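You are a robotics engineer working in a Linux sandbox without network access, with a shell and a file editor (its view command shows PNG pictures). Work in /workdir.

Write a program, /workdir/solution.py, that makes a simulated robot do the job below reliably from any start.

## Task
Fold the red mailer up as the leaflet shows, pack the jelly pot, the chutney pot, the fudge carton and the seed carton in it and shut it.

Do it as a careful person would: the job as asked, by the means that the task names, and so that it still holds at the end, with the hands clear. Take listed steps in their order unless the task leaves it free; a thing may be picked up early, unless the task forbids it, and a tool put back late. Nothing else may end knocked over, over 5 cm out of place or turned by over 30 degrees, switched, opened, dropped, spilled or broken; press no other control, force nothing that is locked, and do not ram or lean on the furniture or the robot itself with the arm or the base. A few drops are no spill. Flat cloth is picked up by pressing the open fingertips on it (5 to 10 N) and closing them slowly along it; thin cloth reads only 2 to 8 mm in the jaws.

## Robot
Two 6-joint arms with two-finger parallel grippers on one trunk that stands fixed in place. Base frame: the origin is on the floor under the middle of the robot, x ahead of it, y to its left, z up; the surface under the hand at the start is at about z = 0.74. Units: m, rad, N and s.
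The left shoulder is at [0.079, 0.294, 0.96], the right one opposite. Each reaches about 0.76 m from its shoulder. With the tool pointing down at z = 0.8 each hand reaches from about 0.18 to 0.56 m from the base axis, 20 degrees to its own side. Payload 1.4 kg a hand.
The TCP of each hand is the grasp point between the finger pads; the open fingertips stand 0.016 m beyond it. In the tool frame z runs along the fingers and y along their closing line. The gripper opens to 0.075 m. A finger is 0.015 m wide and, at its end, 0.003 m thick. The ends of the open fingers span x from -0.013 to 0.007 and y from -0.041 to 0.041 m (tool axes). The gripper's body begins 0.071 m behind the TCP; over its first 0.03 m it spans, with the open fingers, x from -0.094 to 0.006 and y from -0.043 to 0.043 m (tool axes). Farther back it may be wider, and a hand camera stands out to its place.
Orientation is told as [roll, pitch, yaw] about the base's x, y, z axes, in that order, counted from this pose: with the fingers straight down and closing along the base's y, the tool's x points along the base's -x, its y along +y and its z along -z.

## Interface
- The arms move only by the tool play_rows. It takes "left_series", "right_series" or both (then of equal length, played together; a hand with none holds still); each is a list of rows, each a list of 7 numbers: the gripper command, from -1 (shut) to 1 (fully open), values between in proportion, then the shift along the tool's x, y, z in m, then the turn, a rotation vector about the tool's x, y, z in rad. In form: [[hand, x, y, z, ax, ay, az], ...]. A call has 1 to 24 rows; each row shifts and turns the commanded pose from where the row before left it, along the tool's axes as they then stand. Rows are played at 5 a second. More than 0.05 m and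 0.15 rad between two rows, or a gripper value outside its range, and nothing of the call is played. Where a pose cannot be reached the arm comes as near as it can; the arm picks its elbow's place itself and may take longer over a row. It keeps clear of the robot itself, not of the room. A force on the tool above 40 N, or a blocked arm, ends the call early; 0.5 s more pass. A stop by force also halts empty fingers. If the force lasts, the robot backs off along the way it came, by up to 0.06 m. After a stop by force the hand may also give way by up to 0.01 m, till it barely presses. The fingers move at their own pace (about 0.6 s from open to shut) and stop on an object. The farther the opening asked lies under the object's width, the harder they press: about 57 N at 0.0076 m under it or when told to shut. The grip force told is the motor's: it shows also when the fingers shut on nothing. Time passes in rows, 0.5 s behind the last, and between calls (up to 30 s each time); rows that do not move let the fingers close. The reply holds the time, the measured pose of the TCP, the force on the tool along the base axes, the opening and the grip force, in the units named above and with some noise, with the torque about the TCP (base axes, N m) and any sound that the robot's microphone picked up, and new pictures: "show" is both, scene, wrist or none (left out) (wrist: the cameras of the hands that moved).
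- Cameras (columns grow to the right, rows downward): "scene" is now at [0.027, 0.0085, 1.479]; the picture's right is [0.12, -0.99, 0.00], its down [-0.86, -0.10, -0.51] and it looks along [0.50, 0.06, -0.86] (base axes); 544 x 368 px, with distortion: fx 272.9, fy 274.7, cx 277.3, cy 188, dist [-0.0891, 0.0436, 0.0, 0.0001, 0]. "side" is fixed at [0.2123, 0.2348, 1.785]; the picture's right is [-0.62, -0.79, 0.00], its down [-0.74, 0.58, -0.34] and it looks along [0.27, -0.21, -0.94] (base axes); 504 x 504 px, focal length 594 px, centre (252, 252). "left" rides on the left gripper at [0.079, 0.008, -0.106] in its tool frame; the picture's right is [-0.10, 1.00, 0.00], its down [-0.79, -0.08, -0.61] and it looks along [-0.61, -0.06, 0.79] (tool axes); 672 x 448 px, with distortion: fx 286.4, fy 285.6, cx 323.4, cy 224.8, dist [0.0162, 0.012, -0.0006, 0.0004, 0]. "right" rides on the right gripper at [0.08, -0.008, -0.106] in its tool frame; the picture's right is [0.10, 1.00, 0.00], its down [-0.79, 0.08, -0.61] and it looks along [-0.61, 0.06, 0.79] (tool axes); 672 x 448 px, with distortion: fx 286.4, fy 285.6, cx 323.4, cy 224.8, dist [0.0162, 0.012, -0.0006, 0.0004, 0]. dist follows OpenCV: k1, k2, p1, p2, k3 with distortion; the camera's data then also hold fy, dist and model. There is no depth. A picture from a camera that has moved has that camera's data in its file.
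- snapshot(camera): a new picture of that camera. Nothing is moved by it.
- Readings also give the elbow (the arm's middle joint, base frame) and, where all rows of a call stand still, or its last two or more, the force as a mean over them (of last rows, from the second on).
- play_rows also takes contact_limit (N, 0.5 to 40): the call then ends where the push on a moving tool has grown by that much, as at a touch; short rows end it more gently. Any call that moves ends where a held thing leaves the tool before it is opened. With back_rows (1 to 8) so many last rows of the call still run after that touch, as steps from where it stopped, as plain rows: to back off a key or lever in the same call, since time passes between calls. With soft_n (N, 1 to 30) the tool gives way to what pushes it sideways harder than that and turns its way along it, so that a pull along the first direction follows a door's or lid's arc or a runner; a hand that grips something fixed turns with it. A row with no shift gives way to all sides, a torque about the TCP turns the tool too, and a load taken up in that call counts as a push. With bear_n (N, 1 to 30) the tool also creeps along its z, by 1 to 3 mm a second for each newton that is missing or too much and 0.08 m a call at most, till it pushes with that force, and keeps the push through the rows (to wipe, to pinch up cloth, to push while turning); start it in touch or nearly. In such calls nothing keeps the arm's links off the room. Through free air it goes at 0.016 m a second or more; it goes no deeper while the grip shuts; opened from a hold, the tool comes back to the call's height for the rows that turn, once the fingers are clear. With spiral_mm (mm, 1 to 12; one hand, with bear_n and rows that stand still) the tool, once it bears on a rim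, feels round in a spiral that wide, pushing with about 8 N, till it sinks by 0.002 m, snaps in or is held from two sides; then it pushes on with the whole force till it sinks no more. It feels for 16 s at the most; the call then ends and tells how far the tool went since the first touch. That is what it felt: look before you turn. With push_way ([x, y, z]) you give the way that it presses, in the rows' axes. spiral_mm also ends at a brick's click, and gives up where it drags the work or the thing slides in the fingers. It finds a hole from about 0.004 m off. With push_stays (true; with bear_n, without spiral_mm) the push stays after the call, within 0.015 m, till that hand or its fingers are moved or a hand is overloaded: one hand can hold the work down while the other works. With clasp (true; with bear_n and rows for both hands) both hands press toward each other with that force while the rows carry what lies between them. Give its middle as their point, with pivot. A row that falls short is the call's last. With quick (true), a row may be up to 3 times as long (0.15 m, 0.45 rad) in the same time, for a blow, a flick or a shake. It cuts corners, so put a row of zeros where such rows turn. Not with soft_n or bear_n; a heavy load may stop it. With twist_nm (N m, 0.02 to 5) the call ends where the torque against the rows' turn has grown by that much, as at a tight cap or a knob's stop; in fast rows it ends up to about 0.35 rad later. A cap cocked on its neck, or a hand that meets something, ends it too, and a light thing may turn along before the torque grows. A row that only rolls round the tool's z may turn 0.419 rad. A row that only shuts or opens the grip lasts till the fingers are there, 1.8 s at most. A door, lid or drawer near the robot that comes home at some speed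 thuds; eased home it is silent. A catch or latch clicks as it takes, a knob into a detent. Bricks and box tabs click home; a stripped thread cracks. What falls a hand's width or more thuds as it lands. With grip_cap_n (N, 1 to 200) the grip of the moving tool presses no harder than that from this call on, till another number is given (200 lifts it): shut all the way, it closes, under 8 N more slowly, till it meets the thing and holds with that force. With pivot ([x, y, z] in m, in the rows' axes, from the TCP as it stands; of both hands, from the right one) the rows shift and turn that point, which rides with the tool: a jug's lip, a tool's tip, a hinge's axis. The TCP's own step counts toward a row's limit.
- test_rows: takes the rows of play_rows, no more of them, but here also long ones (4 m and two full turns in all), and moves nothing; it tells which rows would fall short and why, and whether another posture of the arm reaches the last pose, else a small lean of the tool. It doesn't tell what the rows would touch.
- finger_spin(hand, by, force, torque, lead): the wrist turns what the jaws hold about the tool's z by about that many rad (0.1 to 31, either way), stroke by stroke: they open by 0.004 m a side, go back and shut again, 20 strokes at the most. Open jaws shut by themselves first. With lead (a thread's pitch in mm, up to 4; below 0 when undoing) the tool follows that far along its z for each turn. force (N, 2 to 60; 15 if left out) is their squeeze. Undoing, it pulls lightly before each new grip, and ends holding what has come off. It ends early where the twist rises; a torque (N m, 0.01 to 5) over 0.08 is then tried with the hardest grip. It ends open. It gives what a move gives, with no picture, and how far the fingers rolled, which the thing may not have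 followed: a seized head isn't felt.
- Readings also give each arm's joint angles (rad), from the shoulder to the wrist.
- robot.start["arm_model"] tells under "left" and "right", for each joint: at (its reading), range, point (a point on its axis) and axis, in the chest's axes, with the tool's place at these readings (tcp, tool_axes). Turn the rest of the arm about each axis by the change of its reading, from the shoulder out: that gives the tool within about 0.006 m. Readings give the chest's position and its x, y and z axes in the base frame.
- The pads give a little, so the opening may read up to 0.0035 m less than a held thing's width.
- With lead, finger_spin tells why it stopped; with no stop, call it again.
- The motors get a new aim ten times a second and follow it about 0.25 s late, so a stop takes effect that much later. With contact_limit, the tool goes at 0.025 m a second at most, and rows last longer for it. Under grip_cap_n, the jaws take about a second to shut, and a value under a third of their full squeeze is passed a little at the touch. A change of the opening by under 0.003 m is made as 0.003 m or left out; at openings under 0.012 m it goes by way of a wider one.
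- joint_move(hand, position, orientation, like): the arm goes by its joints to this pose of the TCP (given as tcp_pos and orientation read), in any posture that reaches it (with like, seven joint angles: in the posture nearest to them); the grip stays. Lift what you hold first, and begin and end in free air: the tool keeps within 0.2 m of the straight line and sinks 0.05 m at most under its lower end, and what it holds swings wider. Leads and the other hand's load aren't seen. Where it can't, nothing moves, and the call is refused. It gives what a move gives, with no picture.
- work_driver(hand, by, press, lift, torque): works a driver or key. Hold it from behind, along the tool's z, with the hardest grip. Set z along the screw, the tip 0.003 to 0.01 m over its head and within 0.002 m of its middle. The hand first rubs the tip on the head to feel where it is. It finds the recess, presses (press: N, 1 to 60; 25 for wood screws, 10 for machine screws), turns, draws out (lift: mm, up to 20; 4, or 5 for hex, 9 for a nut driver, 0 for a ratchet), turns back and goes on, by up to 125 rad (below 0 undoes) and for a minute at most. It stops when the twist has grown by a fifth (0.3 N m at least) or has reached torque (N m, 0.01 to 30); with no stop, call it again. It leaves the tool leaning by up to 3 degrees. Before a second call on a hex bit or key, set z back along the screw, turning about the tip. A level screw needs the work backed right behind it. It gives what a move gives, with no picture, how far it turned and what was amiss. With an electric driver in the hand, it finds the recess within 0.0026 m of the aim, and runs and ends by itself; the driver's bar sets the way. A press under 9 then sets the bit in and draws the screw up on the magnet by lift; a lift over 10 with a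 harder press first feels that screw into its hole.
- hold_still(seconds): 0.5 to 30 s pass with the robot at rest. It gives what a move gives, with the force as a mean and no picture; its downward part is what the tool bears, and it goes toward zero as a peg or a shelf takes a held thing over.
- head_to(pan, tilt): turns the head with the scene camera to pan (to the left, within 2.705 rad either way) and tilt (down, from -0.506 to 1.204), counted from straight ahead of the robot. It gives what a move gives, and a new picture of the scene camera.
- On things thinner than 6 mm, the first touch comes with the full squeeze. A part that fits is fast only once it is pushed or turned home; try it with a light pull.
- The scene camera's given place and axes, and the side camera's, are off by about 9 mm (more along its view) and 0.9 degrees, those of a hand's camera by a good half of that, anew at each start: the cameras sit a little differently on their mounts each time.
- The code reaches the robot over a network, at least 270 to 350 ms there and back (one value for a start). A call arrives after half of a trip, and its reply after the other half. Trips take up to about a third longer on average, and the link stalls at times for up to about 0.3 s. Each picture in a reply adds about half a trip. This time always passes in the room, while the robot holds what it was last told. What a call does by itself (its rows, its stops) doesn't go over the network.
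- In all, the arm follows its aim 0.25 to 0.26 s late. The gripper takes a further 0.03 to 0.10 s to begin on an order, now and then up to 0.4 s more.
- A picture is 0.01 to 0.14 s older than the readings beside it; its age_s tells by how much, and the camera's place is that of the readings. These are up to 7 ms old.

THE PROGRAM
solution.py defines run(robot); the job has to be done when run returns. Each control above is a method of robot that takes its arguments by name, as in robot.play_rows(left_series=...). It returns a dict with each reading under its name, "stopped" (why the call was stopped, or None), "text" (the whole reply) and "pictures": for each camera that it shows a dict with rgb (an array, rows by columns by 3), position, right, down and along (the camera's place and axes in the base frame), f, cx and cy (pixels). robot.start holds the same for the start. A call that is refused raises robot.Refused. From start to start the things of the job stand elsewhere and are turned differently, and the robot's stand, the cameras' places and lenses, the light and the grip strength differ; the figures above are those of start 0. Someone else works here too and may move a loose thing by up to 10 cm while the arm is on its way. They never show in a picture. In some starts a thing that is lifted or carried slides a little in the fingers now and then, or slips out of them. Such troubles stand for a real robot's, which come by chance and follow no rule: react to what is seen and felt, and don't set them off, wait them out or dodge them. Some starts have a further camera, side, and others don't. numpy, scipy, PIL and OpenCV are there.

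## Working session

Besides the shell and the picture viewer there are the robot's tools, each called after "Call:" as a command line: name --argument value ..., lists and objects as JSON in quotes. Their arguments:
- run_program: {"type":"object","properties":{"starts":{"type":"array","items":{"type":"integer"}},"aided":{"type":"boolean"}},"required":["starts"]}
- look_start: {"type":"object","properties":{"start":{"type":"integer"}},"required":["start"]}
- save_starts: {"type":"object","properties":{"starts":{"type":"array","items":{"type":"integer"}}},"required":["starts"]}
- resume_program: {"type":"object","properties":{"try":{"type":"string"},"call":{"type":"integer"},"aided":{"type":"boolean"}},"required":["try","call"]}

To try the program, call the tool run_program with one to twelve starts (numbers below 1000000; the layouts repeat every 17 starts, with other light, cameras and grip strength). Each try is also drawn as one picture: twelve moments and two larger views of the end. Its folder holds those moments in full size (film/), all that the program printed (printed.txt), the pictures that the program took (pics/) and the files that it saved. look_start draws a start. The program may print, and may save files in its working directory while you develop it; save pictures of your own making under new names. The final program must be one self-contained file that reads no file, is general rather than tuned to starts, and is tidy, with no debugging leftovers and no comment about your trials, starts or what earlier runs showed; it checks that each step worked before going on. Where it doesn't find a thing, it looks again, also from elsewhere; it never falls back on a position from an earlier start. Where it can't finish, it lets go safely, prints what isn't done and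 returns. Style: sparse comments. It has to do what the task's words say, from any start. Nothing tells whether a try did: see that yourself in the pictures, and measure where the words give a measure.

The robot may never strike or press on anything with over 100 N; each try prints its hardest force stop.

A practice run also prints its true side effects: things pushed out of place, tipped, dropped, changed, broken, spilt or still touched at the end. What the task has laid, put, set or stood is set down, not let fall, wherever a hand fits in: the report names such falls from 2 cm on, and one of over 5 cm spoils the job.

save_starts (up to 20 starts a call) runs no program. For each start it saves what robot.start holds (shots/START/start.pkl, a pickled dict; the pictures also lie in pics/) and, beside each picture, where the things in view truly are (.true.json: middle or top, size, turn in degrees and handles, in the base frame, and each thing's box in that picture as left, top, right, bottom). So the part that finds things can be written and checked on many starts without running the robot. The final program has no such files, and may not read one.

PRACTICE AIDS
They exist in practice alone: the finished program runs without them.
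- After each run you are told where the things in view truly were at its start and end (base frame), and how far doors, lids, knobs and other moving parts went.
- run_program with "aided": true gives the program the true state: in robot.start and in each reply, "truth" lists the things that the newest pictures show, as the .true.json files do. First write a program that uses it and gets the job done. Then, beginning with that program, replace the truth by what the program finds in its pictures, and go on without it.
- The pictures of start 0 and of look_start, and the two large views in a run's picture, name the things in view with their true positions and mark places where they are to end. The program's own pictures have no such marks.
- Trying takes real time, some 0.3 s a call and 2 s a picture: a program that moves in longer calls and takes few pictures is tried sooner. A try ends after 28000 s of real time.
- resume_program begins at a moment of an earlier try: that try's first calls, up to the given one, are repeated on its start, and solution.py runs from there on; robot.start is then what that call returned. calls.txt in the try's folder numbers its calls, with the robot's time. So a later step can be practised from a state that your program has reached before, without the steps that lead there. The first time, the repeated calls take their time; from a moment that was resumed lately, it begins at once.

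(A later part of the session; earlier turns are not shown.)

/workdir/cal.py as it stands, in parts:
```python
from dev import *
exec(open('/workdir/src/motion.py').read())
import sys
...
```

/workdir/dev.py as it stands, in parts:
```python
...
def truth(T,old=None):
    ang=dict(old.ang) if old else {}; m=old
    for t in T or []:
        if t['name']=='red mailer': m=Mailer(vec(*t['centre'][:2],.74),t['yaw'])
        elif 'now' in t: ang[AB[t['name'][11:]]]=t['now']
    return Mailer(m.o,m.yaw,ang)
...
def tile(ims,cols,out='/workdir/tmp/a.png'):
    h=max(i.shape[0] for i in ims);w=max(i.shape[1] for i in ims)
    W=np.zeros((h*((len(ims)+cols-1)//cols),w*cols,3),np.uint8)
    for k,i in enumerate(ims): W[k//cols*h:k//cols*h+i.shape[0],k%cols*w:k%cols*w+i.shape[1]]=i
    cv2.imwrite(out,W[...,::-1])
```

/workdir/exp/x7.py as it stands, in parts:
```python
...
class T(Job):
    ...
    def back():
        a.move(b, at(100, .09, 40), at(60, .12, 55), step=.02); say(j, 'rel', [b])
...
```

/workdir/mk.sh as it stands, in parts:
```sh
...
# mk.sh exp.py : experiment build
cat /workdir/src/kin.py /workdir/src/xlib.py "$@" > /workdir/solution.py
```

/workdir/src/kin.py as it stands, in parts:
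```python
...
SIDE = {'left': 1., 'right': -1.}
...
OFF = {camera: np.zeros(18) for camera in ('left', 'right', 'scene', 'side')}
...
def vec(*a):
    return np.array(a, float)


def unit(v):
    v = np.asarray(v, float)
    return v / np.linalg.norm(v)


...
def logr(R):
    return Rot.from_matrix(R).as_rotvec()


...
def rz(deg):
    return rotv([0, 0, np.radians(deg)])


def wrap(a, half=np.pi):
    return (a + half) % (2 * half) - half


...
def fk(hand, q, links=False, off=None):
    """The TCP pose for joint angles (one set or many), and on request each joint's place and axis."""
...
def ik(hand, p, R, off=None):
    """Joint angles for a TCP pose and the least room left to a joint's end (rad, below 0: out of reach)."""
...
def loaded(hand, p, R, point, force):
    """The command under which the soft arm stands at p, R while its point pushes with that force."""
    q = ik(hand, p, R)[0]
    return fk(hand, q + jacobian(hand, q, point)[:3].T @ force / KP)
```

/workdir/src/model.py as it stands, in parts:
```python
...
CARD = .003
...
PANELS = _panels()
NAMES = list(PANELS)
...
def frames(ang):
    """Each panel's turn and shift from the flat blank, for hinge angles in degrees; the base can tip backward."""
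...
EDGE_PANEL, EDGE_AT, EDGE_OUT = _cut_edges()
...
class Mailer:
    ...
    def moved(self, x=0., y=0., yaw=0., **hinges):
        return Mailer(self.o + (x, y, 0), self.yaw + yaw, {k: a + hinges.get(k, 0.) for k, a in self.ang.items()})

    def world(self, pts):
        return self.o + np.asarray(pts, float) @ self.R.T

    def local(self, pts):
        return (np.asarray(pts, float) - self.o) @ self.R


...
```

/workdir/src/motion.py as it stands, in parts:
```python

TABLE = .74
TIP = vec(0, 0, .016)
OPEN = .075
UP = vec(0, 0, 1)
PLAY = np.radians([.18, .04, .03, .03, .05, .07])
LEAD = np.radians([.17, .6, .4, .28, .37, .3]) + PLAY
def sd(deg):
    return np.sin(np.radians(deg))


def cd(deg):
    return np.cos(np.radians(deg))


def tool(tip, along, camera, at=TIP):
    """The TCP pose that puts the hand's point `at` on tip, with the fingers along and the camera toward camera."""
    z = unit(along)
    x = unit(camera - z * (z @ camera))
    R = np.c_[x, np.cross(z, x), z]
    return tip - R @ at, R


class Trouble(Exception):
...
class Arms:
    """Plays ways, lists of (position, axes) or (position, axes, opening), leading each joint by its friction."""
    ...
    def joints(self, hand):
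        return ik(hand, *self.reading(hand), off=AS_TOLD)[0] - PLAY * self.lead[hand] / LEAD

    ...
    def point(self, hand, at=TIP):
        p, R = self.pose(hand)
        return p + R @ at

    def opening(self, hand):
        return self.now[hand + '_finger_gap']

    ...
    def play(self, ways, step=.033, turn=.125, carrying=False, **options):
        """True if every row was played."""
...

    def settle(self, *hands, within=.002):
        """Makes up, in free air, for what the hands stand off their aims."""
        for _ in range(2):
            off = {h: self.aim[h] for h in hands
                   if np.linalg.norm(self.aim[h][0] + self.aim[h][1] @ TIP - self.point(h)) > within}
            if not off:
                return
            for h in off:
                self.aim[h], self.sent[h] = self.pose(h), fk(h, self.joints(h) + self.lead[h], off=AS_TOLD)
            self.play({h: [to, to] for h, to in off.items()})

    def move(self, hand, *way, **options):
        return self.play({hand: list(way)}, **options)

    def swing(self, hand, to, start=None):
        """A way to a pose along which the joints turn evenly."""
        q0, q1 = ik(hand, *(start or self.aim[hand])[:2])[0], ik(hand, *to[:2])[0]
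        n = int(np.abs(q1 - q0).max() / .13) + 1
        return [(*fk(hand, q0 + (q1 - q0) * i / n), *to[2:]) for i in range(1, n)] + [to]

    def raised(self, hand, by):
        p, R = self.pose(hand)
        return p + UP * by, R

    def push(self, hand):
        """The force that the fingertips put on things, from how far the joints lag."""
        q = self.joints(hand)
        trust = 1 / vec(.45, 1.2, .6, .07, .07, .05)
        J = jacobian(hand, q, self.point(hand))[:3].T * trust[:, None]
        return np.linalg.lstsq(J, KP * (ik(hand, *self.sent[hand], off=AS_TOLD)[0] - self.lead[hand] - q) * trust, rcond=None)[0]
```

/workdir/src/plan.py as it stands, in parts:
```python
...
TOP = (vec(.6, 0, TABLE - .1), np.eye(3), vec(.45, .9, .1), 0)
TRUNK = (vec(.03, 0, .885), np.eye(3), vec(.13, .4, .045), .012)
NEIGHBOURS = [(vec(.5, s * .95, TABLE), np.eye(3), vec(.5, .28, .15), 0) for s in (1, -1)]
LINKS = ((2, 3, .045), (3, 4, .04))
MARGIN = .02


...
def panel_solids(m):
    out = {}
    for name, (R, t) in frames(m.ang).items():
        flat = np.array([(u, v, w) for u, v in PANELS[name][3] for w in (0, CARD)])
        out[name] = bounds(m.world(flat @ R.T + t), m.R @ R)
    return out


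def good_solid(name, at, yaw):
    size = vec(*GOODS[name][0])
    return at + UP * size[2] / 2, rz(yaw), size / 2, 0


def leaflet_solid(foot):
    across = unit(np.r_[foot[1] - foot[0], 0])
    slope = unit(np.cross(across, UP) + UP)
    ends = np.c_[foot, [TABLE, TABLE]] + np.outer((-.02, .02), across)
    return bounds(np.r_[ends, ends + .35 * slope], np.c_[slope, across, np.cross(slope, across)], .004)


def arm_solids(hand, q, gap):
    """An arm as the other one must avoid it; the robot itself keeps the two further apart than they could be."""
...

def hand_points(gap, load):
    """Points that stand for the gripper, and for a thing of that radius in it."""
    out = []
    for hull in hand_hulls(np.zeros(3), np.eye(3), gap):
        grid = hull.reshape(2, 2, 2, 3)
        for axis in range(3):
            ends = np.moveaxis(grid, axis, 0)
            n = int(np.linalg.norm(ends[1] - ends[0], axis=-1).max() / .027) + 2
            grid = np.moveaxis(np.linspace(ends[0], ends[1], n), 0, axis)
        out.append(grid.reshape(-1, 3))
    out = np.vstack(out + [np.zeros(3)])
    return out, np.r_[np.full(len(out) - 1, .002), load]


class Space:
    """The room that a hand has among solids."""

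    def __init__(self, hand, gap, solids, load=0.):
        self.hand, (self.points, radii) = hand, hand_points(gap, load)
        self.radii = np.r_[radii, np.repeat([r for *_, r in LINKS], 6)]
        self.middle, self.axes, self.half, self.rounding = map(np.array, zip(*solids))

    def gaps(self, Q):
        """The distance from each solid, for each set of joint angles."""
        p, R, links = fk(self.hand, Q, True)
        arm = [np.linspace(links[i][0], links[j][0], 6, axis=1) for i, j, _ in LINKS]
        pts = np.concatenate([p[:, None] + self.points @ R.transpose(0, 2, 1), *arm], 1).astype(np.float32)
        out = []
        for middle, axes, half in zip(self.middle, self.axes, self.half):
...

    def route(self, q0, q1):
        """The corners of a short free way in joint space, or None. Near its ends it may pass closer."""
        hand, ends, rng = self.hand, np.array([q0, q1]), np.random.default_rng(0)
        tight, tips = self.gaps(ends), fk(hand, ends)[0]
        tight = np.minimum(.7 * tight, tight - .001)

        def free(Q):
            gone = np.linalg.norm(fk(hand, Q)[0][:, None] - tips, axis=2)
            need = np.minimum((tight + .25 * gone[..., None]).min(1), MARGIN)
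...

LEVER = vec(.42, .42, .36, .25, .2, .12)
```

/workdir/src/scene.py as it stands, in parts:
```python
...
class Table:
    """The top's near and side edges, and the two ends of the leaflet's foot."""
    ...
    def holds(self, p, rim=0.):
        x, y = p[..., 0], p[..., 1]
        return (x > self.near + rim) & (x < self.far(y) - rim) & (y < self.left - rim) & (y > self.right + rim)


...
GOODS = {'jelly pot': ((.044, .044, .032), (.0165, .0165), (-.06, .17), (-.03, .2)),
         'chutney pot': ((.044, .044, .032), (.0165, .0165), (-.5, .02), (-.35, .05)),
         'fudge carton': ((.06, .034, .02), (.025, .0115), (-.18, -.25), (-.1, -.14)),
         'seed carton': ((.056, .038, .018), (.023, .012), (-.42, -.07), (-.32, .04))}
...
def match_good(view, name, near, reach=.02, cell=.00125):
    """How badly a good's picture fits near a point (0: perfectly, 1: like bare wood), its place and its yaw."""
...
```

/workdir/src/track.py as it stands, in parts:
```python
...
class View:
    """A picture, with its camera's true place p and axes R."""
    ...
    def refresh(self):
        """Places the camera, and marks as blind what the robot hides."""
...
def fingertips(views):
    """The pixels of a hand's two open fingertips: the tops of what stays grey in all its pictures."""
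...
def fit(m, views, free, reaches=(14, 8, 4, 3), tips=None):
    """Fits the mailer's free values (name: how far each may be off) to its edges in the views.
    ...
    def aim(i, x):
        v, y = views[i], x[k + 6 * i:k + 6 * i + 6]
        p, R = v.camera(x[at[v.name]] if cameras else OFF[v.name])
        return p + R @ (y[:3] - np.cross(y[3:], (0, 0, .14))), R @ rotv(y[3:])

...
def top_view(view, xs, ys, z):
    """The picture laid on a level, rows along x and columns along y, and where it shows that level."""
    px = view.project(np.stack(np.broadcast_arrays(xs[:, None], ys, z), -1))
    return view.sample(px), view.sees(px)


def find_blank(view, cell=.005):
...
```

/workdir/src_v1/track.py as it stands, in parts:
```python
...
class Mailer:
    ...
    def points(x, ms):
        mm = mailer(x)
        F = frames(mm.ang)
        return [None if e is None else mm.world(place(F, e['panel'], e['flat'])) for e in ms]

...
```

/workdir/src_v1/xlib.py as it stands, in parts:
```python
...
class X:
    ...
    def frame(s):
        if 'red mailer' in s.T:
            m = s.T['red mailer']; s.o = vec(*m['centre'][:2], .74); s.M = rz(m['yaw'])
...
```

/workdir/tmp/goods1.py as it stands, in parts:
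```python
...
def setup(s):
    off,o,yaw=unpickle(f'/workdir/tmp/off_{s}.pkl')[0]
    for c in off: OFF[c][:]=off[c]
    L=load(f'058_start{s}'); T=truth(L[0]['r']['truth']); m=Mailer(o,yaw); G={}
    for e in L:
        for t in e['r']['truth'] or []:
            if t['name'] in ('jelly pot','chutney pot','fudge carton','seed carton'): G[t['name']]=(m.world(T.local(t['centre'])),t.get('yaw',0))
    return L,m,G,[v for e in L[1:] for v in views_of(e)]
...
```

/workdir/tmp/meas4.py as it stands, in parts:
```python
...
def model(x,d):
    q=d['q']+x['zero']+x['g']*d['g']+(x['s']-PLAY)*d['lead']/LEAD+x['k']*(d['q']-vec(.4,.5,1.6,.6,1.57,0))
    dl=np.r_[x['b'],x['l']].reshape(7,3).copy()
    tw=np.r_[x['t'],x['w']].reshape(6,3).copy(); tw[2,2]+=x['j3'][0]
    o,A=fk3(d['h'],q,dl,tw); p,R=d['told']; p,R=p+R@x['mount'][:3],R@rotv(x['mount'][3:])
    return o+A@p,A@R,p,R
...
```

```bash
cd /workdir
python3 - <<'E'
s=open('/workdir/src/plan.py').read()
s=s.replace('''def hand_points(gap, load):
    """Points that stand for the gripper, and for a thing of that radius in it."""
''','''def hand_points(gap):
''')
s=s.replace('''    out = np.vstack(out + [np.zeros(3)])
    return out, np.r_[np.full(len(out) - 1, .002), load]
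''','''    return np.vstack(out)
''')
s=s.replace('''    """The room that a hand has among solids."""

    def __init__(self, hand, gap, solids, load=0.):
        self.hand, (self.points, radii) = hand, hand_points(gap, load)
        self.radii = np.r_[radii, np.repeat([r for *_, r in LINKS], 6)]
''','''    """The room that a hand has among solids; load: points of what it holds, in the tool's frame."""

    def __init__(self, hand, gap, solids, load=()):
        self.hand, self.points = hand, np.vstack([hand_points(gap), *load])
        self.radii = np.r_[np.full(len(self.points), .002), np.repeat([r for *_, r in LINKS], 6)]
''')
s=s.replace("\n\nLEVER = vec(.42, .42, .36, .25, .2, .12)\n","").replace("MARGIN = .02\n","LEVER = vec(.42, .42, .36, .25, .2, .12)\nMARGIN = .02\n")
s=s.replace('''    def route(self''','''    def room(self, *poses):
        """The least room, in m, that the hand has at these poses; a joint's end counts too."""
        Q, free = zip(*[ik(self.hand, *pose[:2]) for pose in poses])
        return min(self.gaps(np.array(Q)).min(), .2 * (min(free) - .02))

    def route(self''')
open('/workdir/src/plan.py','w').write(s.rstrip()+'\n')
s=open('/workdir/src/motion.py').read()
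s=s.replace('''    def swing(self, hand, to, start=None):
        """A way to a pose along which the joints turn evenly."""
        q0, q1 = ik(hand, *(start or self.aim[hand])[:2])[0], ik(hand, *to[:2])[0]
        n = int(np.abs(q1 - q0).max() / .13) + 1
        return [(*fk(hand, q0 + (q1 - q0) * i / n), *to[2:]) for i in range(1, n)] + [to]
''','''    def swing(self, hand, *corners):
        """A way through sets of joint angles, along which the joints turn evenly."""
        q0, way = ik(hand, *self.aim[hand])[0], []
        for q1 in corners:
            Q = np.linspace(q0, q1, 9)
            p, R = fk(hand, Q)
            steps = np.linalg.norm(np.diff(p, axis=0), axis=1) / .031, [np.linalg.norm(logr(A.T @ B)) / .12 for A, B in zip(R, R[1:])]
            way += list(zip(*fk(hand, np.linspace(q0, q1, int(8 * np.max(steps)) + 2)[1:]))) + [fk(hand, q1)]
            q0 = q1
        return way
''')
s=s.replace("TABLE = .74\n","").replace("UP = vec(0, 0, 1)\n","")
open('/workdir/src/motion.py','w').write(s)
s=open('/workdir/src/kin.py').read()
s=s.replace('''def unit(v):''','''TABLE = .74
U, V, UP = np.eye(3)


def unit(v):''')
open('/workdir/src/kin.py','w').write(s)
E
cat > src/job.py <<'E'


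OTHER = {'left': 'right', 'right': 'left'}
# The fingertips' x, y toward the hand's side and height; where the fingers come from (0: that side, 90: the robot),
# their tilt, and where the camera points.
ASIDE = (.24, .54, .22, 150, 12, 150)
SURVEY = ((.33, .17, .19, 0, 0, 90), (.42, .2, .17, 20, 15, 0), (.4, .2, .1, 0, 40, 0), (.42, -.02, .11, 10, 45, 0),
          (.38, 0, .1, 20, 15, 10), (.36, .15, .12, 45, 30, 45), (.43, -.03, .12, 70, 35, 70), (.41, .03, .1, 90, 28, 90),
          (.38, .13, .11, 90, 25, 90), (.37, .16, .09, 0, 45, 90), (.44, .14, .1, 10, 25, 60), (.27, .2, .1, 10, 10, 10))


def leaning(out, tilt):
    """The direction of fingers that come from the side `out`, tilted from the vertical."""
    return -out * sd(tilt) - UP * cd(tilt)


def stance(hand, x, y, z, source, tilt, camera):
    out, camera = [vec(-sd(a), SIDE[hand] * cd(a), 0) for a in (source, camera)]
    return tool(vec(x, SIDE[hand] * y, TABLE + z), leaning(out, tilt), camera)


class Job:
    def __init__(self, robot):
        self.robot, self.arms = robot, Arms(robot)
        self.box, self.table, self.goods, self.packed = None, None, {}, []

    def view(self, camera):
        return View(camera, self.robot.snapshot(camera=camera)['pictures'][camera], self.arms)

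    def wait(self, seconds):
        self.arms.now = self.robot.hold_still(seconds=seconds)

    def pose(self, tip, along, camera, at=TIP):
        """A hand pose given in the mailer's frame."""
        m = self.box
        return tool(m.world(tip), m.R @ np.asarray(along, float), m.R @ np.asarray(camera, float), at)

    def space(self, hand, gap=None, without=(), load=()):
        a, other = self.arms, OTHER[hand]
        things = {name: good_solid(name, *place) for name, place in self.goods.items()}
        things.update(panel_solids(self.box) if self.box else {})
        solids = [TOP, TRUNK, *NEIGHBOURS] + [solid for name, solid in things.items() if name not in without]
        solids += [leaflet_solid(self.table.foot)] if self.table else []
        solids += arm_solids(other, a.joints(other), a.opening(other)) if other not in without else []
        return Space(hand, a.opening(hand) if gap is None else gap, solids, load)

    def travel(self, hand, pose, **space):
        """Takes the hand to a pose round all that is known to stand in the way; its opening changes there."""
        a = self.arms
        for _ in range(2):
            corners = self.space(hand, **space).route(a.joints(hand), ik(hand, *pose[:2])[0])
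            if corners is None:
                raise Trouble(f'the {hand} hand finds no free way')
            way = a.swing(hand, *corners) + [pose] * (1 + 2 * (len(pose) > 2 and abs(pose[2] - a.gap[hand]) > .003))
            if a.move(hand, *way, carrying='load' in space):
                return
            if 'load' in space:
                break
        raise Trouble(f'the {hand} hand was stopped on its way')

    def aside(self, *hands):
        for hand in hands or SIDE:
            self.travel(hand, stance(hand, *ASIDE))

    def overview(self):
        """Finds the flat blank and the table with the head's camera."""
        for pan, tilt in ((0, 1.), (.3, 1.1), (-.3, .85)):
            self.robot.head_to(pan=pan, tilt=tilt)
            view = self.view('scene')
            blank = find_blank(view)
            if blank:
                self.box, self.table = blank, Table(view)
                return view
        raise Trouble('the flat mailer is not to be seen')

    def calibrate(self):
        """Finds the errors of arms and cameras from many views of the flat blank."""
        self.aside()
        for _ in range(3):
            views, before = [self.overview()], self.box
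            for hand in SIDE:
                for place in SURVEY:
                    pose = (*stance(hand, *place), OPEN)
                    if self.space(hand, OPEN).room(pose) > .005:
                        self.travel(hand, pose)
                        views.append(self.view(hand))
                self.aside(hand)
            views.append(self.overview())
            if np.linalg.norm(self.box.o - before.o) > .012 or abs(wrap(self.box.yaw - before.yaw, 180)) > 5:
                continue
            tips = {hand: fingertips([v for v in views if v.name == hand]) for hand in SIDE}
            tips = {hand: px for hand, px in tips.items() if px is not None}
            self.box = fit(self.box, views, dict(x=.03, y=.03, yaw=4), (48, 32, 20, 12, 6, 3), tips)
            for hand in SIDE:
                self.arms.anew(hand)
            if self.box.hits.sum() > .45 * self.box.tried.sum():
                self.table = Table(views[-1])
                return
        raise Trouble('the cameras do not agree on where the mailer is')
E
cat > src/goods.py <<'E'


GRASP = vec(-.002, 0, .008)
# Each good's place in the tray and the tilt of the fingers that set it there.
SLOTS_IN_TRAY = {'jelly pot': ((-.046, .027), 33), 'chutney pot': ((-.046, -.02), 25),
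                 'fudge carton': ((.052, .004), 28), 'seed carton': ((.003, .004), 28)}


def gripping(name, at, heading, tilt, up=0.):
    """The hand at a good that stands on `at`, its fingers pointing toward heading and its camera back."""
    ahead = vec(cd(heading), sd(heading), 0)
    return tool(at + UP * (.004 + .45 * GOODS[name][0][2] + up), leaning(-ahead, tilt), -ahead, GRASP)


def bearing(hand, at):
    return np.degrees(np.arctan2(at[1] - .3 * SIDE[hand], at[0] - .06))


class Handling(Job):
    def find_goods(self, *wanted):
        """Looks for the goods that are not packed yet, from further places while a wanted one is missing."""
        names, self.goods = [name for name in GOODS if name not in self.packed], {}
        looks = [('scene', None)] + [(hand, (x, y, .18, 90, tilt, 90)) for x, y, tilt in ((.36, .42, 5), (.5, .25, 15), (.3, .2, 0)) for hand in SIDE]
        for camera, place in looks:
            if place:
                self.travel(camera, (*stance(camera, *place), OPEN))
            for name, (at, yaw) in find_goods(self.view(camera), self.table, names).items():
                if all(np.linalg.norm(at - other) > .036 for other, _ in self.goods.values()):
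                    self.goods.setdefault(name, (at, yaw))
            if place:
                self.aside(camera)
            if all(name in self.goods for name in wanted or names):
                return
        raise Trouble('not to be seen: ' + ', '.join(name for name in names if name not in self.goods))

    def grips(self, name, tilts, crosswise=False):
        """The ways to grip a good, best first: hand, heading, tilt and the width between the jaws."""
        (at, yaw), (length, width, _), out = self.goods[name], GOODS[name][0], []
        hand = 'left' if at[1] > 0 else 'right'
        radial = bearing(hand, at)
        if 'pot' in name:
            ways = [(radial + turn, width) for turn in range(-105, 106, 15)]
        else:
            ways = [(yaw + turn, length if turn % 180 else width) for turn in range(0, 360, 90 if crosswise else 180)]
        for heading, size in ways:
            space = self.space(hand, min(OPEN, size + .028), without=(name, 'table', *NAMES[:0]))
            for tilt in tilts:
                room = space.room(*[gripping(name, at, heading, tilt, up) for up in (.012, .04, .07)])
                if room > .003:
                    out.append((min(room, .012) - 4e-5 * (abs(wrap(heading - radial, 180)) + abs(tilt - 20)) - .3 * (size - width), hand, heading, tilt, size))
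        return [way[1:] for way in sorted(out, reverse=True)]

    def take(self, name, hand, heading, tilt, size):
        """True if the good is in the hand and lifted; False if it was not where it had been seen."""
        a, (at, yaw), gap = self.arms, self.goods[name], min(OPEN, size + .028)
        self.travel(hand, (*gripping(name, at, heading, tilt, .06), gap))
        miss, at, turned = match_good(self.view(hand), name, at)
        turn = wrap(turned - yaw, 90)
        print(name, 'miss', miss, at - self.goods[name][0], turn, heading, tilt)  #D
        if miss > .35 or abs(turn) > 12 or np.abs(at - self.goods[name][0]).max() > .017:
            return False
        self.goods[name] = at, yaw + turn

        def over(up, gap):
            return (*gripping(name, at, heading + turn, tilt, up), gap)

        a.move(hand, over(.045, gap))
        a.settle(hand)
        if a.move(hand, over(0, gap), over(0, gap), step=.015):
            a.move(hand, *[over(0, 0)] * 3, grip_cap_n=14)
            say(self, 'gripped', [hand])  #D
            if abs(a.opening(hand) - size) < .006 and a.move(hand, over(.025, 0), over(.025, 0), step=.015, carrying=True):
                del self.goods[name]
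                return True
        a.move(hand, *[(*a.pose(hand), OPEN)] * 3, over(.07, OPEN), grip_cap_n=200)
        return False

    def carry(self, name, hand, tilt, size, at, heading, high):
        """Sets the held good down on `at`, coming from that high. True if it stayed in the hand till then."""
        a, (length, width, height) = self.arms, GOODS[name][0]
        p, R = gripping(name, np.zeros(3), 0, tilt)
        load = [(vec(x * (length + width - size), y * size, z * height) / 2 - p) @ R for x in (-1, 0, 1) for y in (-1, 0, 1) for z in (0, 2)]

        def over(up, gap=0.):
            return (*gripping(name, at, heading, tilt, up), gap)

        try:
            self.travel(hand, over(high), load=load)
        except Trouble:
            if a.opening(hand) > size - .012:
                raise
        a.settle(hand, carrying=True)
        held = a.opening(hand) > size - .012 and a.move(hand, over(.015), over(-.002), over(-.002), step=.015, carrying=True)
        say(self, 'down', [hand])  #D
        a.move(hand, *[(*a.pose(hand), size + .009)] * 3, grip_cap_n=200)
        a.move(hand, a.raised(hand, max(high + .015, .05) if held else .01), step=.025)
        return held

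    def in_the_way(self, at):
        middle = vec(.4, 0, TABLE)
        lid = self.box.world(.09 * V)
        return at[0] < .66 and abs(at[1]) < .425 or np.linalg.norm(at - lid) < .29 and np.linalg.norm(at - middle) > 0

    def parking(self, name, hand, tilt, size):
        """A free place at the side, and the hand's heading there."""
        start, width, out = self.goods[name][0], GOODS[name][0][1], []
        space = self.space(hand, size + .009, without=(name,))
        for x in np.arange(.3, .56, .025):
            for y in np.arange(.45, .58, .025):
                at = vec(x, y * SIDE[hand], TABLE)
                free = min([.11] + [np.linalg.norm(at - other) for n, (other, _) in self.goods.items() if n != name])
                if self.table.holds(at, .055) and not self.in_the_way(at) and free > .085:
                    for turn in (0, -25, 25) if size == width else (-90, 90, -65, 65):
                        heading = bearing(hand, at) + turn
                        cost = np.linalg.norm(at - (.4, .46 * SIDE[hand], TABLE)) + .2 * np.linalg.norm(at - start) - 2 * free + 1e-3 * abs(turn)
                        out.append((cost, at, heading))
        for _, at, heading in sorted(out, key=lambda o: o[0]):
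            if space.room(*[gripping(name, at, heading, tilt, up) for up in (.012, .05)]) > .006:
                return at, heading
        return None

    def park(self, name):
        """Moves a good to the side, where it is easy to take again."""
        for hand, heading, tilt, size in self.grips(name, (10, 20, 30, 40, 47), crosswise=True):
            place = self.parking(name, hand, tilt, size)
            if place:
                if self.take(name, hand, heading, tilt, size):
                    self.carry(name, hand, tilt, size, *place, .025)
                self.aside(hand)
                return True
        return False

    def make_room(self):
        for _ in range(10):
            self.look()
            self.find_goods()
            names = [name for name, (at, _) in self.goods.items() if self.in_the_way(at)]
            if not names:
                return
            if not any(self.park(name) for name in sorted(names, key=lambda n: -abs(self.goods[n][0][1]))):
                break
        raise Trouble('the goods cannot be moved out of the way')
E
python3 - <<'E'
s=open('/workdir/src/goods.py').read()
s=s.replace("without=(name, 'table', *NAMES[:0]))","without=(name,))")
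s=s.replace('''        middle = vec(.4, 0, TABLE)
        lid = self.box.world(.09 * V)
        return at[0] < .66 and abs(at[1]) < .425 or np.linalg.norm(at - lid) < .29 and np.linalg.norm(at - middle) > 0
''','''        return (at[0] < .66 and abs(at[1]) < .425) or np.linalg.norm(at - self.box.o) < .34
''')
open('/workdir/src/goods.py','w').write(s)
s=open('/workdir/src/motion.py').read()
s=s.replace('_anew','anew').replace("def settle(self, *hands, within=.002):","def settle(self, *hands, within=.002, **options):").replace("self.play({h: [to, to] for h, to in off.items()})","self.play({h: [to, to] for h, to in off.items()}, **options)")
open('/workdir/src/motion.py','w').write(s)
E
cat > src/drag.py <<'E'


def _blank_depth(cell=.002):
    mask = np.zeros((260, 260), np.uint8)
    for *_, poly in PANELS.values():
        cv2.fillPoly(mask, [np.round((poly + (.26, .16)) / cell).astype(np.int32)], 1)
    return cv2.distanceTransform(mask, cv2.DIST_L2, 5) * cell


DEPTH = _blank_depth()


def depth_on_blank(uv):
    i = np.clip(np.round((uv[..., :2] + (.26, .16)) / .002).astype(int), 0, 259)
    return DEPTH[i[..., 1], i[..., 0]]


def pressing(hand, tip):
    out = vec(tip[0] - .06, tip[1] - .3 * SIDE[hand], 0)
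    far = np.clip((np.linalg.norm(out) - .4) / .15, 0, 1)
    return tool(tip, vec(0, -.25 * SIDE[hand], -1) + .5 * far * unit(out), -U)


class Dragging(Handling):
    def overlap(self, m):
        """How far a flat blank would reach into the leaflet."""
        rim = m.world(np.c_[EDGE_AT, 0 * EDGE_PANEL])
        return (rim[:, 0] - self.table.far(rim[:, 1])).max()

    def strokes(self, shift, turn):
        """Two fingertip paths that drag the blank by shift and turn; the tips slip, so they go twice as far."""
        m, n = self.box, 6
        grid = np.array([(u, v, 0) for u in np.arange(-.21, .22, .02) for v in np.arange(-.1, .28, .02)])
        path = [m.world(grid[depth_on_blank(grid) > .012])]
        ok = np.ones(len(path[0]), bool)
        for i in range(n):
            o = m.o + shift * i / n
            path.append((path[-1] - o) @ rz(2 * turn / n).T + o + 2 * shift / n)
            after = Mailer(m.o + shift * (i + 1) / n, m.yaw + turn * (i + 1) / n)
            ok &= depth_on_blank(after.local(path[-1])) > .015
        path = np.array(path)
        ok &= self.table.holds(path, .02).all(0) & (np.linalg.norm(path[-1] - path[0], axis=1) < .2)
        can = {}
        for hand in SIDE:
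            space = self.space(hand, 0, without=(*NAMES, OTHER[hand]))
            can[hand] = path[:, [k for k in np.flatnonzero(ok) if (path[:, k, 1] * SIDE[hand]).min() > -.15 and
                                 space.room(*[pressing(hand, p + UP * .03) for p in path[::3, k]]) > .012]]
            if not can[hand].size:
                return None
        d = can['left'][:, :, None] - can['right'][:, None]
        apart = np.linalg.norm(d, axis=3).min(0)
        centre = np.linalg.norm((can['left'][0, :, None] + can['right'][0, None]) / 2 - m.world((0, .05, 0)), axis=2)
        score = np.where((d[..., 1].min(0) > .12) & (apart > .17), np.minimum(apart, .26) - .5 * centre, -1)
        i, j = np.unravel_index(score.argmax(), score.shape)
        return None if score[i, j] < 0 else {'left': can['left'][:, i], 'right': can['right'][:, j]}

    def drag(self):
        """Drags the flat blank to the middle, with its lid toward the left or the right."""
        a, yaw = self.arms, 0 if abs(wrap(self.box.yaw, 180)) < 90 else 180
        goal = Mailer((.395, -.02 * cd(yaw), TABLE), yaw)
        goal = goal.moved(x=min(0, -self.overlap(goal) - .01))
        for _ in range(14):
            m = self.box
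            shift, turn = goal.o - m.o, wrap(yaw - m.yaw, 180)
            say(self, f'drag {shift} {turn:.0f}', [])  #D
            if np.linalg.norm(shift) < .012 and abs(turn) < 4:
                return
            for part in (1, .75, .55, .4, .3, .2, .12):
                over = max(self.overlap(m.moved(*shift[:2] * part * f, turn * part * f)) + .008 for f in (.5, .75, 1))
                paths = self.strokes(shift * part - U * max(0, 1.5 * over), turn * part)
                if paths:
                    break
            else:
                raise Trouble('no way to drag the blank')
            a.play({h: a.swing(h, ik(h, *pressing(h, p[0] + UP * .05))[0]) + [(*pressing(h, p[0] + UP * .03), 0)] * 2 for h, p in paths.items()})
            ways = {}
            for h, p in paths.items():
                end = p[-1] + .012 * unit(p[-1] - p[-2])
                ways[h] = [pressing(h, q - UP * .009) for q in (*p[:-1], end)] + [pressing(h, p[-1] + UP * .07)]
            a.play(ways, step=.015)
            self.look(*POSE)
        raise Trouble('the blank does not come into place')
E
sed -i 's/self.look(\*POSE)/self.look(x=.04, y=.04, yaw=15)/' src/drag.py
cat > src/debug.py <<'E'


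import time, pickle, os, traceback
np.set_printoptions(precision=3, suppress=True, linewidth=200)
STD = ('t:', 'left_', 'right_', 'chest', 'head', 'left joints', 'right joints', 'stops so far')
TRUE_NAME = {'front': 'front wall', 'back': 'back wall', 'lid': 'lid', 'tuck': 'tuck flap'}
for _n, _s in (('R', 'right'), ('L', 'left')):
    for _a, _b in (('fear', 'front ear'), ('bear', 'back ear'), ('outer', 'outer wall'), ('top', 'wall top'), ('inner', 'inner wall'), ('wing', 'lid wing')):
        TRUE_NAME[_a + _n] = _s + ' ' + _b
_print, LOG = print, []


def print(*a, show=False):
    """Details go to log.txt; only headlines to the reply."""
    with open('log.txt', 'a') as f: _print(*a, file=f)
    if show: _print(*a)


def _plain(v):
    if isinstance(v, (Mailer, Table)): return (type(v).__name__, v.__dict__)
    return v


class Spy:
    """Wraps the robot: logs replies and keeps the truth."""
    def __init__(s, robot):
        s._r = robot; s.start = robot.start; s.Refused = robot.Refused; s.T = {}; s.n = 0; s.t = 0; s.job = None; s.told = {}; s.gauge = (np.eye(3), np.zeros(3), 0); s.base = 0
        s.note(robot.start, 'start')
    def note(s, r, name):
        for t in r.get('truth') or []: s.T[t['name']] = t
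        s.t = r.get('t', s.t)
        r = dict(r); r['text'] = r.get('text', '')[:400] if r.get('stopped') else ''; r.pop('arm_model', None)
        with open('log.pkl', 'ab') as f: pickle.dump(dict(n=s.n, call=name, r=r), f)
        if s.job: s.keep()
    def keep(s, **more):
        a = s.job.arms; keep = {k: _plain(v) for k, v in s.job.__dict__.items() if k not in ('robot', 'arms')}
        with open('state.pkl', 'ab') as f: pickle.dump(dict(t=s.t, n=s.n, arms=(a.aim, a.sent, a.lead, a.gap), T=s.T, job=keep, off=OFF, gauge=s.gauge, **more), f)
    def __getattr__(s, name):
        f = getattr(s._r, name)
        def g(**kw):
            r = f(**kw); s.n += 1; s.note(r, name)
            if name in ('play_rows', 'hold_still'):
                extra = [l[:150] for l in r['text'].split('\n') if l and not l.startswith(STD)]
                if extra: print(f'  >>#{s.n}', extra)
            return r
        return g
    def ang(s):
        return {k: s.T['red mailer ' + v]['now'] for k, v in TRUE_NAME.items() if 'red mailer ' + v in s.T}
    def true(s, p): return s.gauge[0] @ np.asarray(p, float) + s.gauge[1]
    def mailer(s):
        t = s.T['red mailer']; yaw = t['yaw'] + s.gauge[2]; tilt = t['tilt'] if t['tilt'] > 6 else 0
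        o = s.true(vec(*t['centre'][:2], TABLE)) - rz(yaw) @ V * .059 * (1 - cd(tilt))
        return Mailer(o, yaw, {**s.ang(), 'base': tilt})
    def set_gauge(s, m):
        if 'red mailer' in s.T:
            t = s.T['red mailer']; d = wrap(m.yaw - t['yaw'], 180); s.gauge = (rz(d), m.o - rz(d) @ vec(*t['centre'][:2], TABLE), d)
    def angles(s):
        new = {k: a for k, a in s.ang().items() if abs(a - s.told.get(k, 0)) > 1.4}; s.told.update(new)
        return ' '.join(f"{k}={a:.0f}" for k, a in new.items())


def say(job, tag='', hands=SIDE, at=TIP, show=False):
    s, a, m = job.robot, job.arms, job.box
    o = f'#{s.n} {tag} '
    for h in hands:
        o += f"{h[0]}{np.round(m.local(a.point(h, at)) * 1e3).astype(int)} F{np.round(m.R.T @ a.push(h), 1)} g{a.opening(h) * 1e3:.0f} "
    if 'red mailer' in s.T:
        t = s.T['red mailer']
        o += f"| M{np.round(m.local(s.true(t['centre'])) * 1e3).astype(int)} y{wrap(t['yaw'] + s.gauge[2] - m.yaw, 180):.0f} t{t['tilt']} | {s.angles()}"
    print(o, show=show)


def begin(cls, robot, run=None):
    """With run: takes up the state that that try had at the resumed moment."""
    j = cls(Spy(robot)); j.robot.job = j
    if run:
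        ds = []
        with open(f'/workdir/runs/{run}/state.pkl', 'rb') as f:
            while f.peek(1): ds.append(pickle.load(f))
        d = [d for d in ds if 'mark' in d and abs(d['t'] - robot.start['t']) < .06][-1]
        j.arms.aim, j.arms.sent, j.arms.lead, j.arms.gap = d['arms']; j.robot.T = {**d['T'], **j.robot.T}; j.robot.gauge = d['gauge']; j.robot.n = d['n']; j.resumed = d['mark']
        for c in OFF: OFF[c][:] = d['off'][c]
        for k, v in d['job'].items():
            if isinstance(v, tuple) and v and isinstance(v[0], str) and v[0] in ('Mailer', 'Table'):
                o = object.__new__(globals()[v[0]]); o.__dict__.update(v[1]); v = o
            if k != 'resumed': setattr(j, k, v)
        j.robot.angles()
    return j


def stages(j, steps, upto=None):
    """Runs (name, function) steps, from the resumed one on; marks a moment to resume at before each."""
    names = [n for n, _ in steps]; t0 = time.time(); heads = []
    try:
        for name, f in steps[names.index(j.resumed) if getattr(j, 'resumed', None) else 0:]:
            j.wait(.5); j.robot.keep(mark=name); heads.append(f'{name}@{j.robot.n}'); print('==', heads[-1])
            f()
            if name == upto: break
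    except Exception as e:
        print(traceback.format_exc()); heads.append(f'FAILED #{j.robot.n} {e!r}')
    print(' '.join(heads), f'| t {j.robot.t:.0f} real {time.time() - t0:.0f}', ' '.join(f'{k}={a:.0f}' for k, a in j.robot.ang().items() if abs(a) > 2), show=True)


class Truthful:
    def look(s, **free):
        for c in ('scene', 'left', 'right'): s.view(c)
        s.robot.keep(look=free, truth=_plain(s.robot.mailer()))
        s.box = s.robot.mailer()
E
cat > mk2.sh <<'E'
#!/bin/bash
cd /workdir/src; cat kin.py model.py track.py scene.py motion.py plan.py job.py goods.py drag.py fold.py walls.py pack.py lid.py debug.py ../"$1" > ../solution.py; cd ..; python3 -m py_compile solution.py
E
cat > tmp/aside.py <<'E'
import sys,os; os.environ['SRC']='kin model track scene motion plan job goods drag'; sys.path.insert(0,'/workdir/tmp'); sys.path.insert(0,'/workdir')
from goods1 import *
L,m,G,V=setup('3'); v=next(v for v in V if v.name=='scene'); ims=[]
for A in (ASIDE,(.2,.56,.24,150,20,150),(.15,.58,.22,170,10,170),(.26,.56,.24,140,20,140)):
    v.arms={h:(ik(h,*stance(h,*A))[0],.075) for h in SIDE}; v.refresh()
    sp=Space('left',OPEN,[TOP,TRUNK,*NEIGHBOURS]); print(A,np.degrees(v.arms['left'][0]),sp.room(stance('left',*A)))
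    im,seen=top_view(v,np.arange(1.1,0,-.004),np.arange(.95,-.95,-.004),TABLE); im[~seen]*=.5; ims.append(im.astype(np.uint8))
tile(ims,2)
sp=Space('left',OPEN,[TOP,TRUNK,*NEIGHBOURS,leaflet_solid(np.array([(.6,-.2),(.6,.3)]))])
for A in SURVEY+tuple((x, y, .18, 90, tilt, 90) for x, y, tilt in ((.36, .42, 5), (.5, .25, 15), (.3, .2, 0))): print(A,np.degrees(ik('left',*stance('left',*A))[0]).round(),round(sp.room(stance('left',*A)),3))
E
python3 tmp/aside.py
```

```text
(0.24, 0.54, 0.22, 150, 12, 150) [-52.27   3.91 100.75  62.39  92.35   5.01] 0.08542708279285322
(0.2, 0.56, 0.24, 150, 20, 150) [-60.71  -5.04 105.88  58.07  90.56  -3.27] 0.10050293776158621
(0.15, 0.58, 0.22, 170, 10, 170) [-71.46   4.25 100.21  64.48  92.45   5.83] 0.07813519319788789
(0.26, 0.56, 0.24, 140, 20, 140) [-51.61   2.22  98.89  57.85  90.15  -4.09] 0.10125531901912761
(0.33, 0.17, 0.19, 0, 0, 90) [23. 16. 94. 69. 90. 20.] 0.063
(0.42, 0.2, 0.17, 20, 15, 0) [ 16.  18.  96.  57.  78. -76.] 0.106
(0.4, 0.2, 0.1, 0, 40, 0) [  3.  22. 111.  43.  50. -88.] 0.094
(0.42, -0.02, 0.11, 10, 45, 0) [ 34.  27. 105.  11.  59. -52.] 0.097
(0.38, 0, 0.1, 20, 15, 10) [ 44.  36.  85.  44.  83. -38.] 0.095
(0.36, 0.15, 0.12, 45, 30, 45) [ 24.   2. 129.  19.  79. -21.] 0.053
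(0.43, -0.03, 0.12, 70, 35, 70) [ 45.  32.  92.  23. 104.  19.] 0.086
(0.41, 0.03, 0.1, 90, 28, 90) [ 42.  29.  97.  30. 108.  36.] 0.072
(0.38, 0.13, 0.11, 90, 25, 90) [ 31.  13. 117.  26. 103.  27.] 0.048
(0.37, 0.16, 0.09, 0, 45, 90) [  2.  31. 111.  35.  45.   1.] 0.059
(0.44, 0.14, 0.1, 10, 25, 60) [ 15.  35.  89.  44.  67. -13.] 0.083
(0.27, 0.2, 0.1, 10, 10, 10) [ 28.  -1. 134.  40.  82. -54.] 0.027
(0.36, 0.42, 0.18, 90, 5, 90) [-19.  17.  95.  63.  89. -22.] 0.085
(0.5, 0.25, 0.18, 90, 15, 90) [ 7. 35. 69. 61. 92.  4.] 0.092
(0.3, 0.2, 0.18, 90, 0, 90) [ 20.   8. 106.  65.  90.  17.] 0.077
```

View /workdir/tmp/a.png

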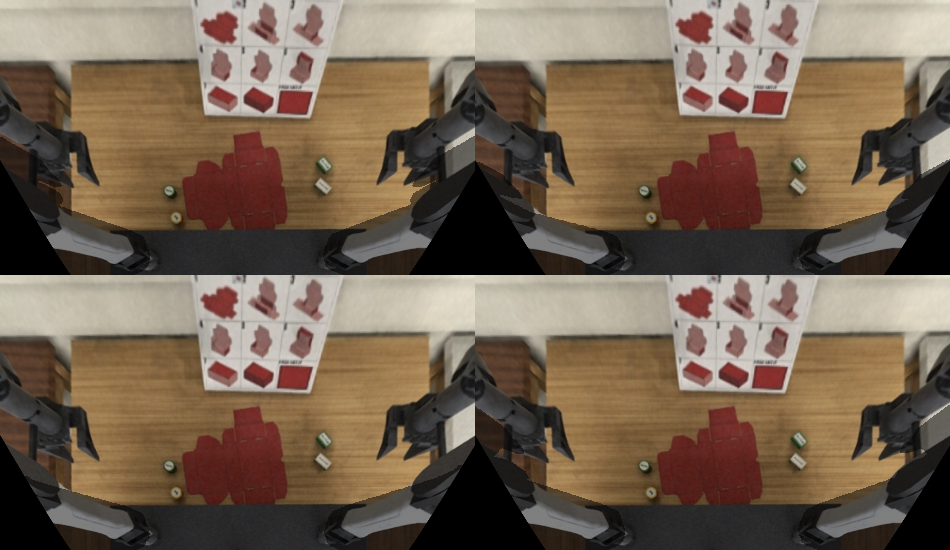

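```bash
cd /workdir && python3 - <<'E'
s=open('/workdir/src/job.py').read()
a=s.index("    def travel("); b=s.index("    def aside(")
s=s[:a]+'''    def travel(self, hand, pose, **known):
        """Takes the hand to a pose round all that stands in the way. Its fingers close first, or open last."""
        a = self.arms
        gap = min(a.gap[hand], pose[2]) if len(pose) > 2 else a.gap[hand]
        for _ in range(2):
            corners = self.space(hand, None if 'load' in known else gap, **known).route(a.joints(hand), ik(hand, *pose[:2])[0])
            if corners is None:
                raise Trouble(f'the {hand} hand finds no free way')
            way = [(*p, gap) for p in [a.aim[hand]] * (gap < a.gap[hand] - .02) + a.swing(hand, *corners)]
            if a.move(hand, *way, *[pose] * (3 if len(pose) > 2 and pose[2] > gap + .003 else 1), carrying='load' in known):
                return
            if 'load' in known:
                break
        raise Trouble(f'the {hand} hand was stopped on its way')

    def until(self, done, act, failure, tries=3):
        for _ in range(tries):
            if done():
                return
            act()
        if not done():
            raise Trouble(failure)

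    def views(self):
        near = [hand for hand in SIDE if np.linalg.norm(self.arms.point(hand) - self.box.o) < .4]
        return [self.view(camera) for camera in ['scene'] + near]

    def look_at_blank(self):
        views = self.views()
        for guess in (self.box, find_blank(views[0]) or self.box):
            m = fit(guess, views[:1], dict(x=.04, y=.04, yaw=15), (30, 16, 8, 4))
            m = fit(m, views, dict(x=.01, y=.01, yaw=3))
            print('blank', m.hits.sum(), m.tried.sum())  #D
            if m.hits.sum() > max(60, .4 * m.tried.sum()):
                self.box = m
                return
        self.aside()
        self.box = fit(self.box, [self.overview()], dict(x=.02, y=.02, yaw=4))

'''+s[b:]
s=s.replace("        self.box = fit(self.box, [self.overview()], dict(x=.02, y=.02, yaw=4))\n","        view = self.overview()\n        self.box = fit(self.box, [view], dict(x=.02, y=.02, yaw=4))\n")
open('/workdir/src/job.py','w').write(s)
s=open('/workdir/src/goods.py').read().replace("            self.look()\n","            self.look_at_blank()\n"); open('/workdir/src/goods.py','w').write(s)
s=open('/workdir/src/drag.py').read().replace("self.look(x=.04, y=.04, yaw=15)","self.box = m.moved(*step[:2], turn * part)\n            self.look_at_blank()")
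s=s.replace("                paths = self.strokes(shift * part - U * max(0, 1.5 * over), turn * part)","                step = shift * part - U * max(0, 1.5 * over)\n                paths = self.strokes(step, turn * part)")
open('/workdir/src/drag.py','w').write(s)
s=open('/workdir/src/debug.py').read().replace("        for c in ('scene', 'left', 'right'): s.view(c)\n","        s.views()\n"); open('/workdir/src/debug.py','w').write(s)
E
cat > src/fold.py <<'E'


def behind(out, hinge, r, angle, off=0.):
    """A point at r from a hinge of the base, off behind a wall that stands at this angle."""
    return out * (hinge + r * cd(angle) + off * sd(angle)) + UP * (CARD / 2 + r * sd(angle) - off * cd(angle))


class Folding(Dragging):
    """Raises the front and back walls while the blank lies crosswise."""

    def crosswise(self):
        """The hand at the front wall, the hand at the lid, and the way to the robot in the mailer's frame."""
        return ('right', 'left', -U) if cd(self.box.yaw) > 0 else ('left', 'right', U)

    def pad(self, out, side, tip, tilt, gap=.07, forward=0, finger=1):
        """The open hand with its outer (1) or inner (-1) fingertip at tip."""
        along = leaning(out, tilt) * cd(forward) - side * sd(forward)
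        return (*self.pose(tip + finger * (UP * sd(tilt) - out * cd(tilt)) * gap / 2, along, side), gap)

    def pushing(self, hand, pose, tip, force):
        """The command for a pose in which the hand pushes at tip with that force, both in the mailer's frame."""
        return (*loaded(hand, *pose[:2], self.box.world(tip), self.box.R @ force), *pose[2:])

    def hold(self, hand, tip, along, camera, force=17, high=.04):
        a = self.arms
        self.travel(hand, (*self.pose(tip + UP * high, along, camera), 0))
        a.move(hand, self.pose(tip + UP * (high - .025), along, camera))
        a.settle(hand)
        at = self.pose(tip, along, camera)
        a.move(hand, at, self.pushing(hand, at, tip, -UP * force), step=.01)
        say(self, 'hold', [hand])  #D

    def release(self, hand, by=.05):
        a = self.arms
        a.move(hand, a.raised(hand, .004), a.raised(hand, by), step=.02)

    def tuck_end(self):
        R, t = frames(self.box.ang)['tuck']
        return R @ vec(0, .2845, 0) + t

    def prise(self):
        """Lifts the lid by friction on its far edge till its creases keep it off the table."""
        a, (_, hand, near) = self.arms, self.crosswise()

        def at(beyond, angle, up=0., along=0., down=0.):
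            tip = behind(V, .059, .2255 + beyond, angle, CARD / 2) + UP * up
            return self.pushing(hand, self.pad(V, near, tip, 16 - 1.3 * angle), tip, -along * (V * cd(angle) + UP * sd(angle)) - down * UP)

        self.travel(hand, at(.012, 0, .04))
        a.move(hand, at(.012, 0, .012))
        a.settle(hand)
        a.move(hand, at(.012, 0, down=3), at(-.012, 0, down=3), at(-.005, 0, along=6, down=4), step=.006)
        say(self, 'push', [hand])  #D
        a.move(hand, *[at(-.005, x, along=6) for x in np.linspace(0, 32, 9)], step=.012)
        say(self, 'up', [hand])  #D
        self.wait(3)
        a.move(hand, at(.025, 32), step=.02)
        self.look(back=3, lid=2)
        say(self, 'prised', [hand])  #D

    def raise_lid(self):
        a, (f, b, near) = self.arms, self.crosswise()
        self.hold(f, vec(0, -.025, CARD), leaning(-V, 47), near)
        self.look()
        self.until(lambda: self.tuck_end()[2] > .006, self.prise, 'the lid does not come off the table')
        self.travel(b, self.pad(V, near, V * .31 + UP * .04, 48))
        a.move(b, self.pad(V, near, V * .303 + UP * .012, 48))
        a.settle(b)
        a.move(b, self.pad(V, near, V * .303, 48), self.pad(V, near, V * .25, 48), step=.008)
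        say(self, 'under', [b])  #D
        arc = [self.pad(V, near, behind(V, .059, .19, x, .003), min(48, 98 - .8 * x)) for x in range(10, 91, 10)]
        a.move(b, *arc, step=.025)
        self.wait(4)
        say(self, 'raised', [b])  #D
        a.move(b, *arc[:3:-1], self.pad(V, near, behind(V, .059, .26, 45), 45), step=.025)
        self.release(f, .03)
        self.look(back=33, lid=10)
        say(self, 'out', [b])  #D

    def front_wall(self):
        """Tips the blank by its lid, gets a finger under the front wall and folds that over."""
        a, (f, b, near) = self.arms, self.crosswise()

        def on_lid(angle):
            return (*self.pose(behind(V, .059, .15, angle, -.005), leaning(V, 25) - .2 * near, near), 0)

        def low(tip):
            return (*self.pose(tip, leaning(-V, 55), near), 0)

        def under(r, angle):
            return low(behind(-V, .059, r, angle, .005))

        self.travel(f, low(vec(0, -.15, .03)))
        a.move(f, low(vec(0, -.15, .012)))
        self.travel(b, on_lid(75))
        a.move(b, *[on_lid(x) for x in (60, 45, 30, 15)], step=.015)
        say(self, 'tipped')  #D
        self.look(base=25)
        a.move(f, low(vec(0, -.082, .008)), step=.015)
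        a.move(b, *[on_lid(x) for x in (30, 50, 75)], step=.015)
        self.look(base=10)
        self.hold(b, vec(0, .003, CARD), leaning(V, 25) - .15 * near, near, high=.06)
        self.look(base=0, front=25)
        a.move(f, *[under(.042, x) for x in range(15, 151, 15)], step=.01)
        say(self, 'over')  #D
        self.wait(6)
        a.move(f, under(.042, 120), under(.042, 90), under(.045, 60), under(.09, 40), step=.012)
        self.release(b, .09)
        self.look(front=80)
        say(self, 'front')  #D

    def back_wall(self):
        a, (f, b, near) = self.arms, self.crosswise()

        def under(r, angle, tilt):
            return (*self.pose(behind(V, .059, r, angle, .005), leaning(V, tilt), near), 0)

        def block(v, z):
            return (*self.pose(vec(0, v, z), leaning(-V, 55), near), 0)

        if self.box.ang['back'] < 55:
            self.travel(b, under(.25, 22, 55))
            a.move(b, under(.13, 30, 55))
            self.look(base=0, back=40)
            self.hold(f, vec(0, .01, CARD), leaning(-V, 25) - .15 * near, near, high=.06)
            self.look(base=0)
            a.move(b, under(.11, 55, 55), under(.1, 75, 52), under(.09, 100, 42), under(.09, 108, 40), step=.015)
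            self.wait(3)
            say(self, 'second')  #D
            a.move(b, under(.1, 75, 52), under(.11, 50, 55), step=.015)
            self.release(f, .08)
            self.look(back=55)
        else:
            self.travel(b, under(.11, 50, 55))
        self.travel(f, block(-.095, .02))
        a.move(f, block(-.067, .008))
        say(self, 'block')  #D
        a.move(b, *[under(.06, x, np.clip(130 - .8 * x, 15, 52)) for x in (80, 100, 125, 145, 162)], step=.012)
        self.wait(6)
        say(self, 'waited')  #D
        a.move(b, under(.06, 125, 30), under(.07, 90, 45), under(.11, 55, 55), step=.015)
        a.move(f, block(-.12, .04))
        self.look(back=82, lid=8)
        say(self, 'back')  #D
E
for f in walls pack lid; do cp src/$f.py tmp/$f.old.py; echo > src/$f.py; done
cat > exp/y1.py <<'E'


class T(Truthful, Folding): pass
def run(robot):
    j = begin(T, robot)
    def cal(): j.calibrate(); j.robot.set_gauge(j.box); print('gauge', j.robot.gauge[1:], OFF)
    stages(j, [('cal', cal), ('room', j.make_room), ('drag', j.drag), ('lid', j.raise_lid), ('front', j.front_wall), ('back', j.back_wall), ('end', lambda: 0)])
E
./mk2.sh exp/y1.py
```

```text
(no output)
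```

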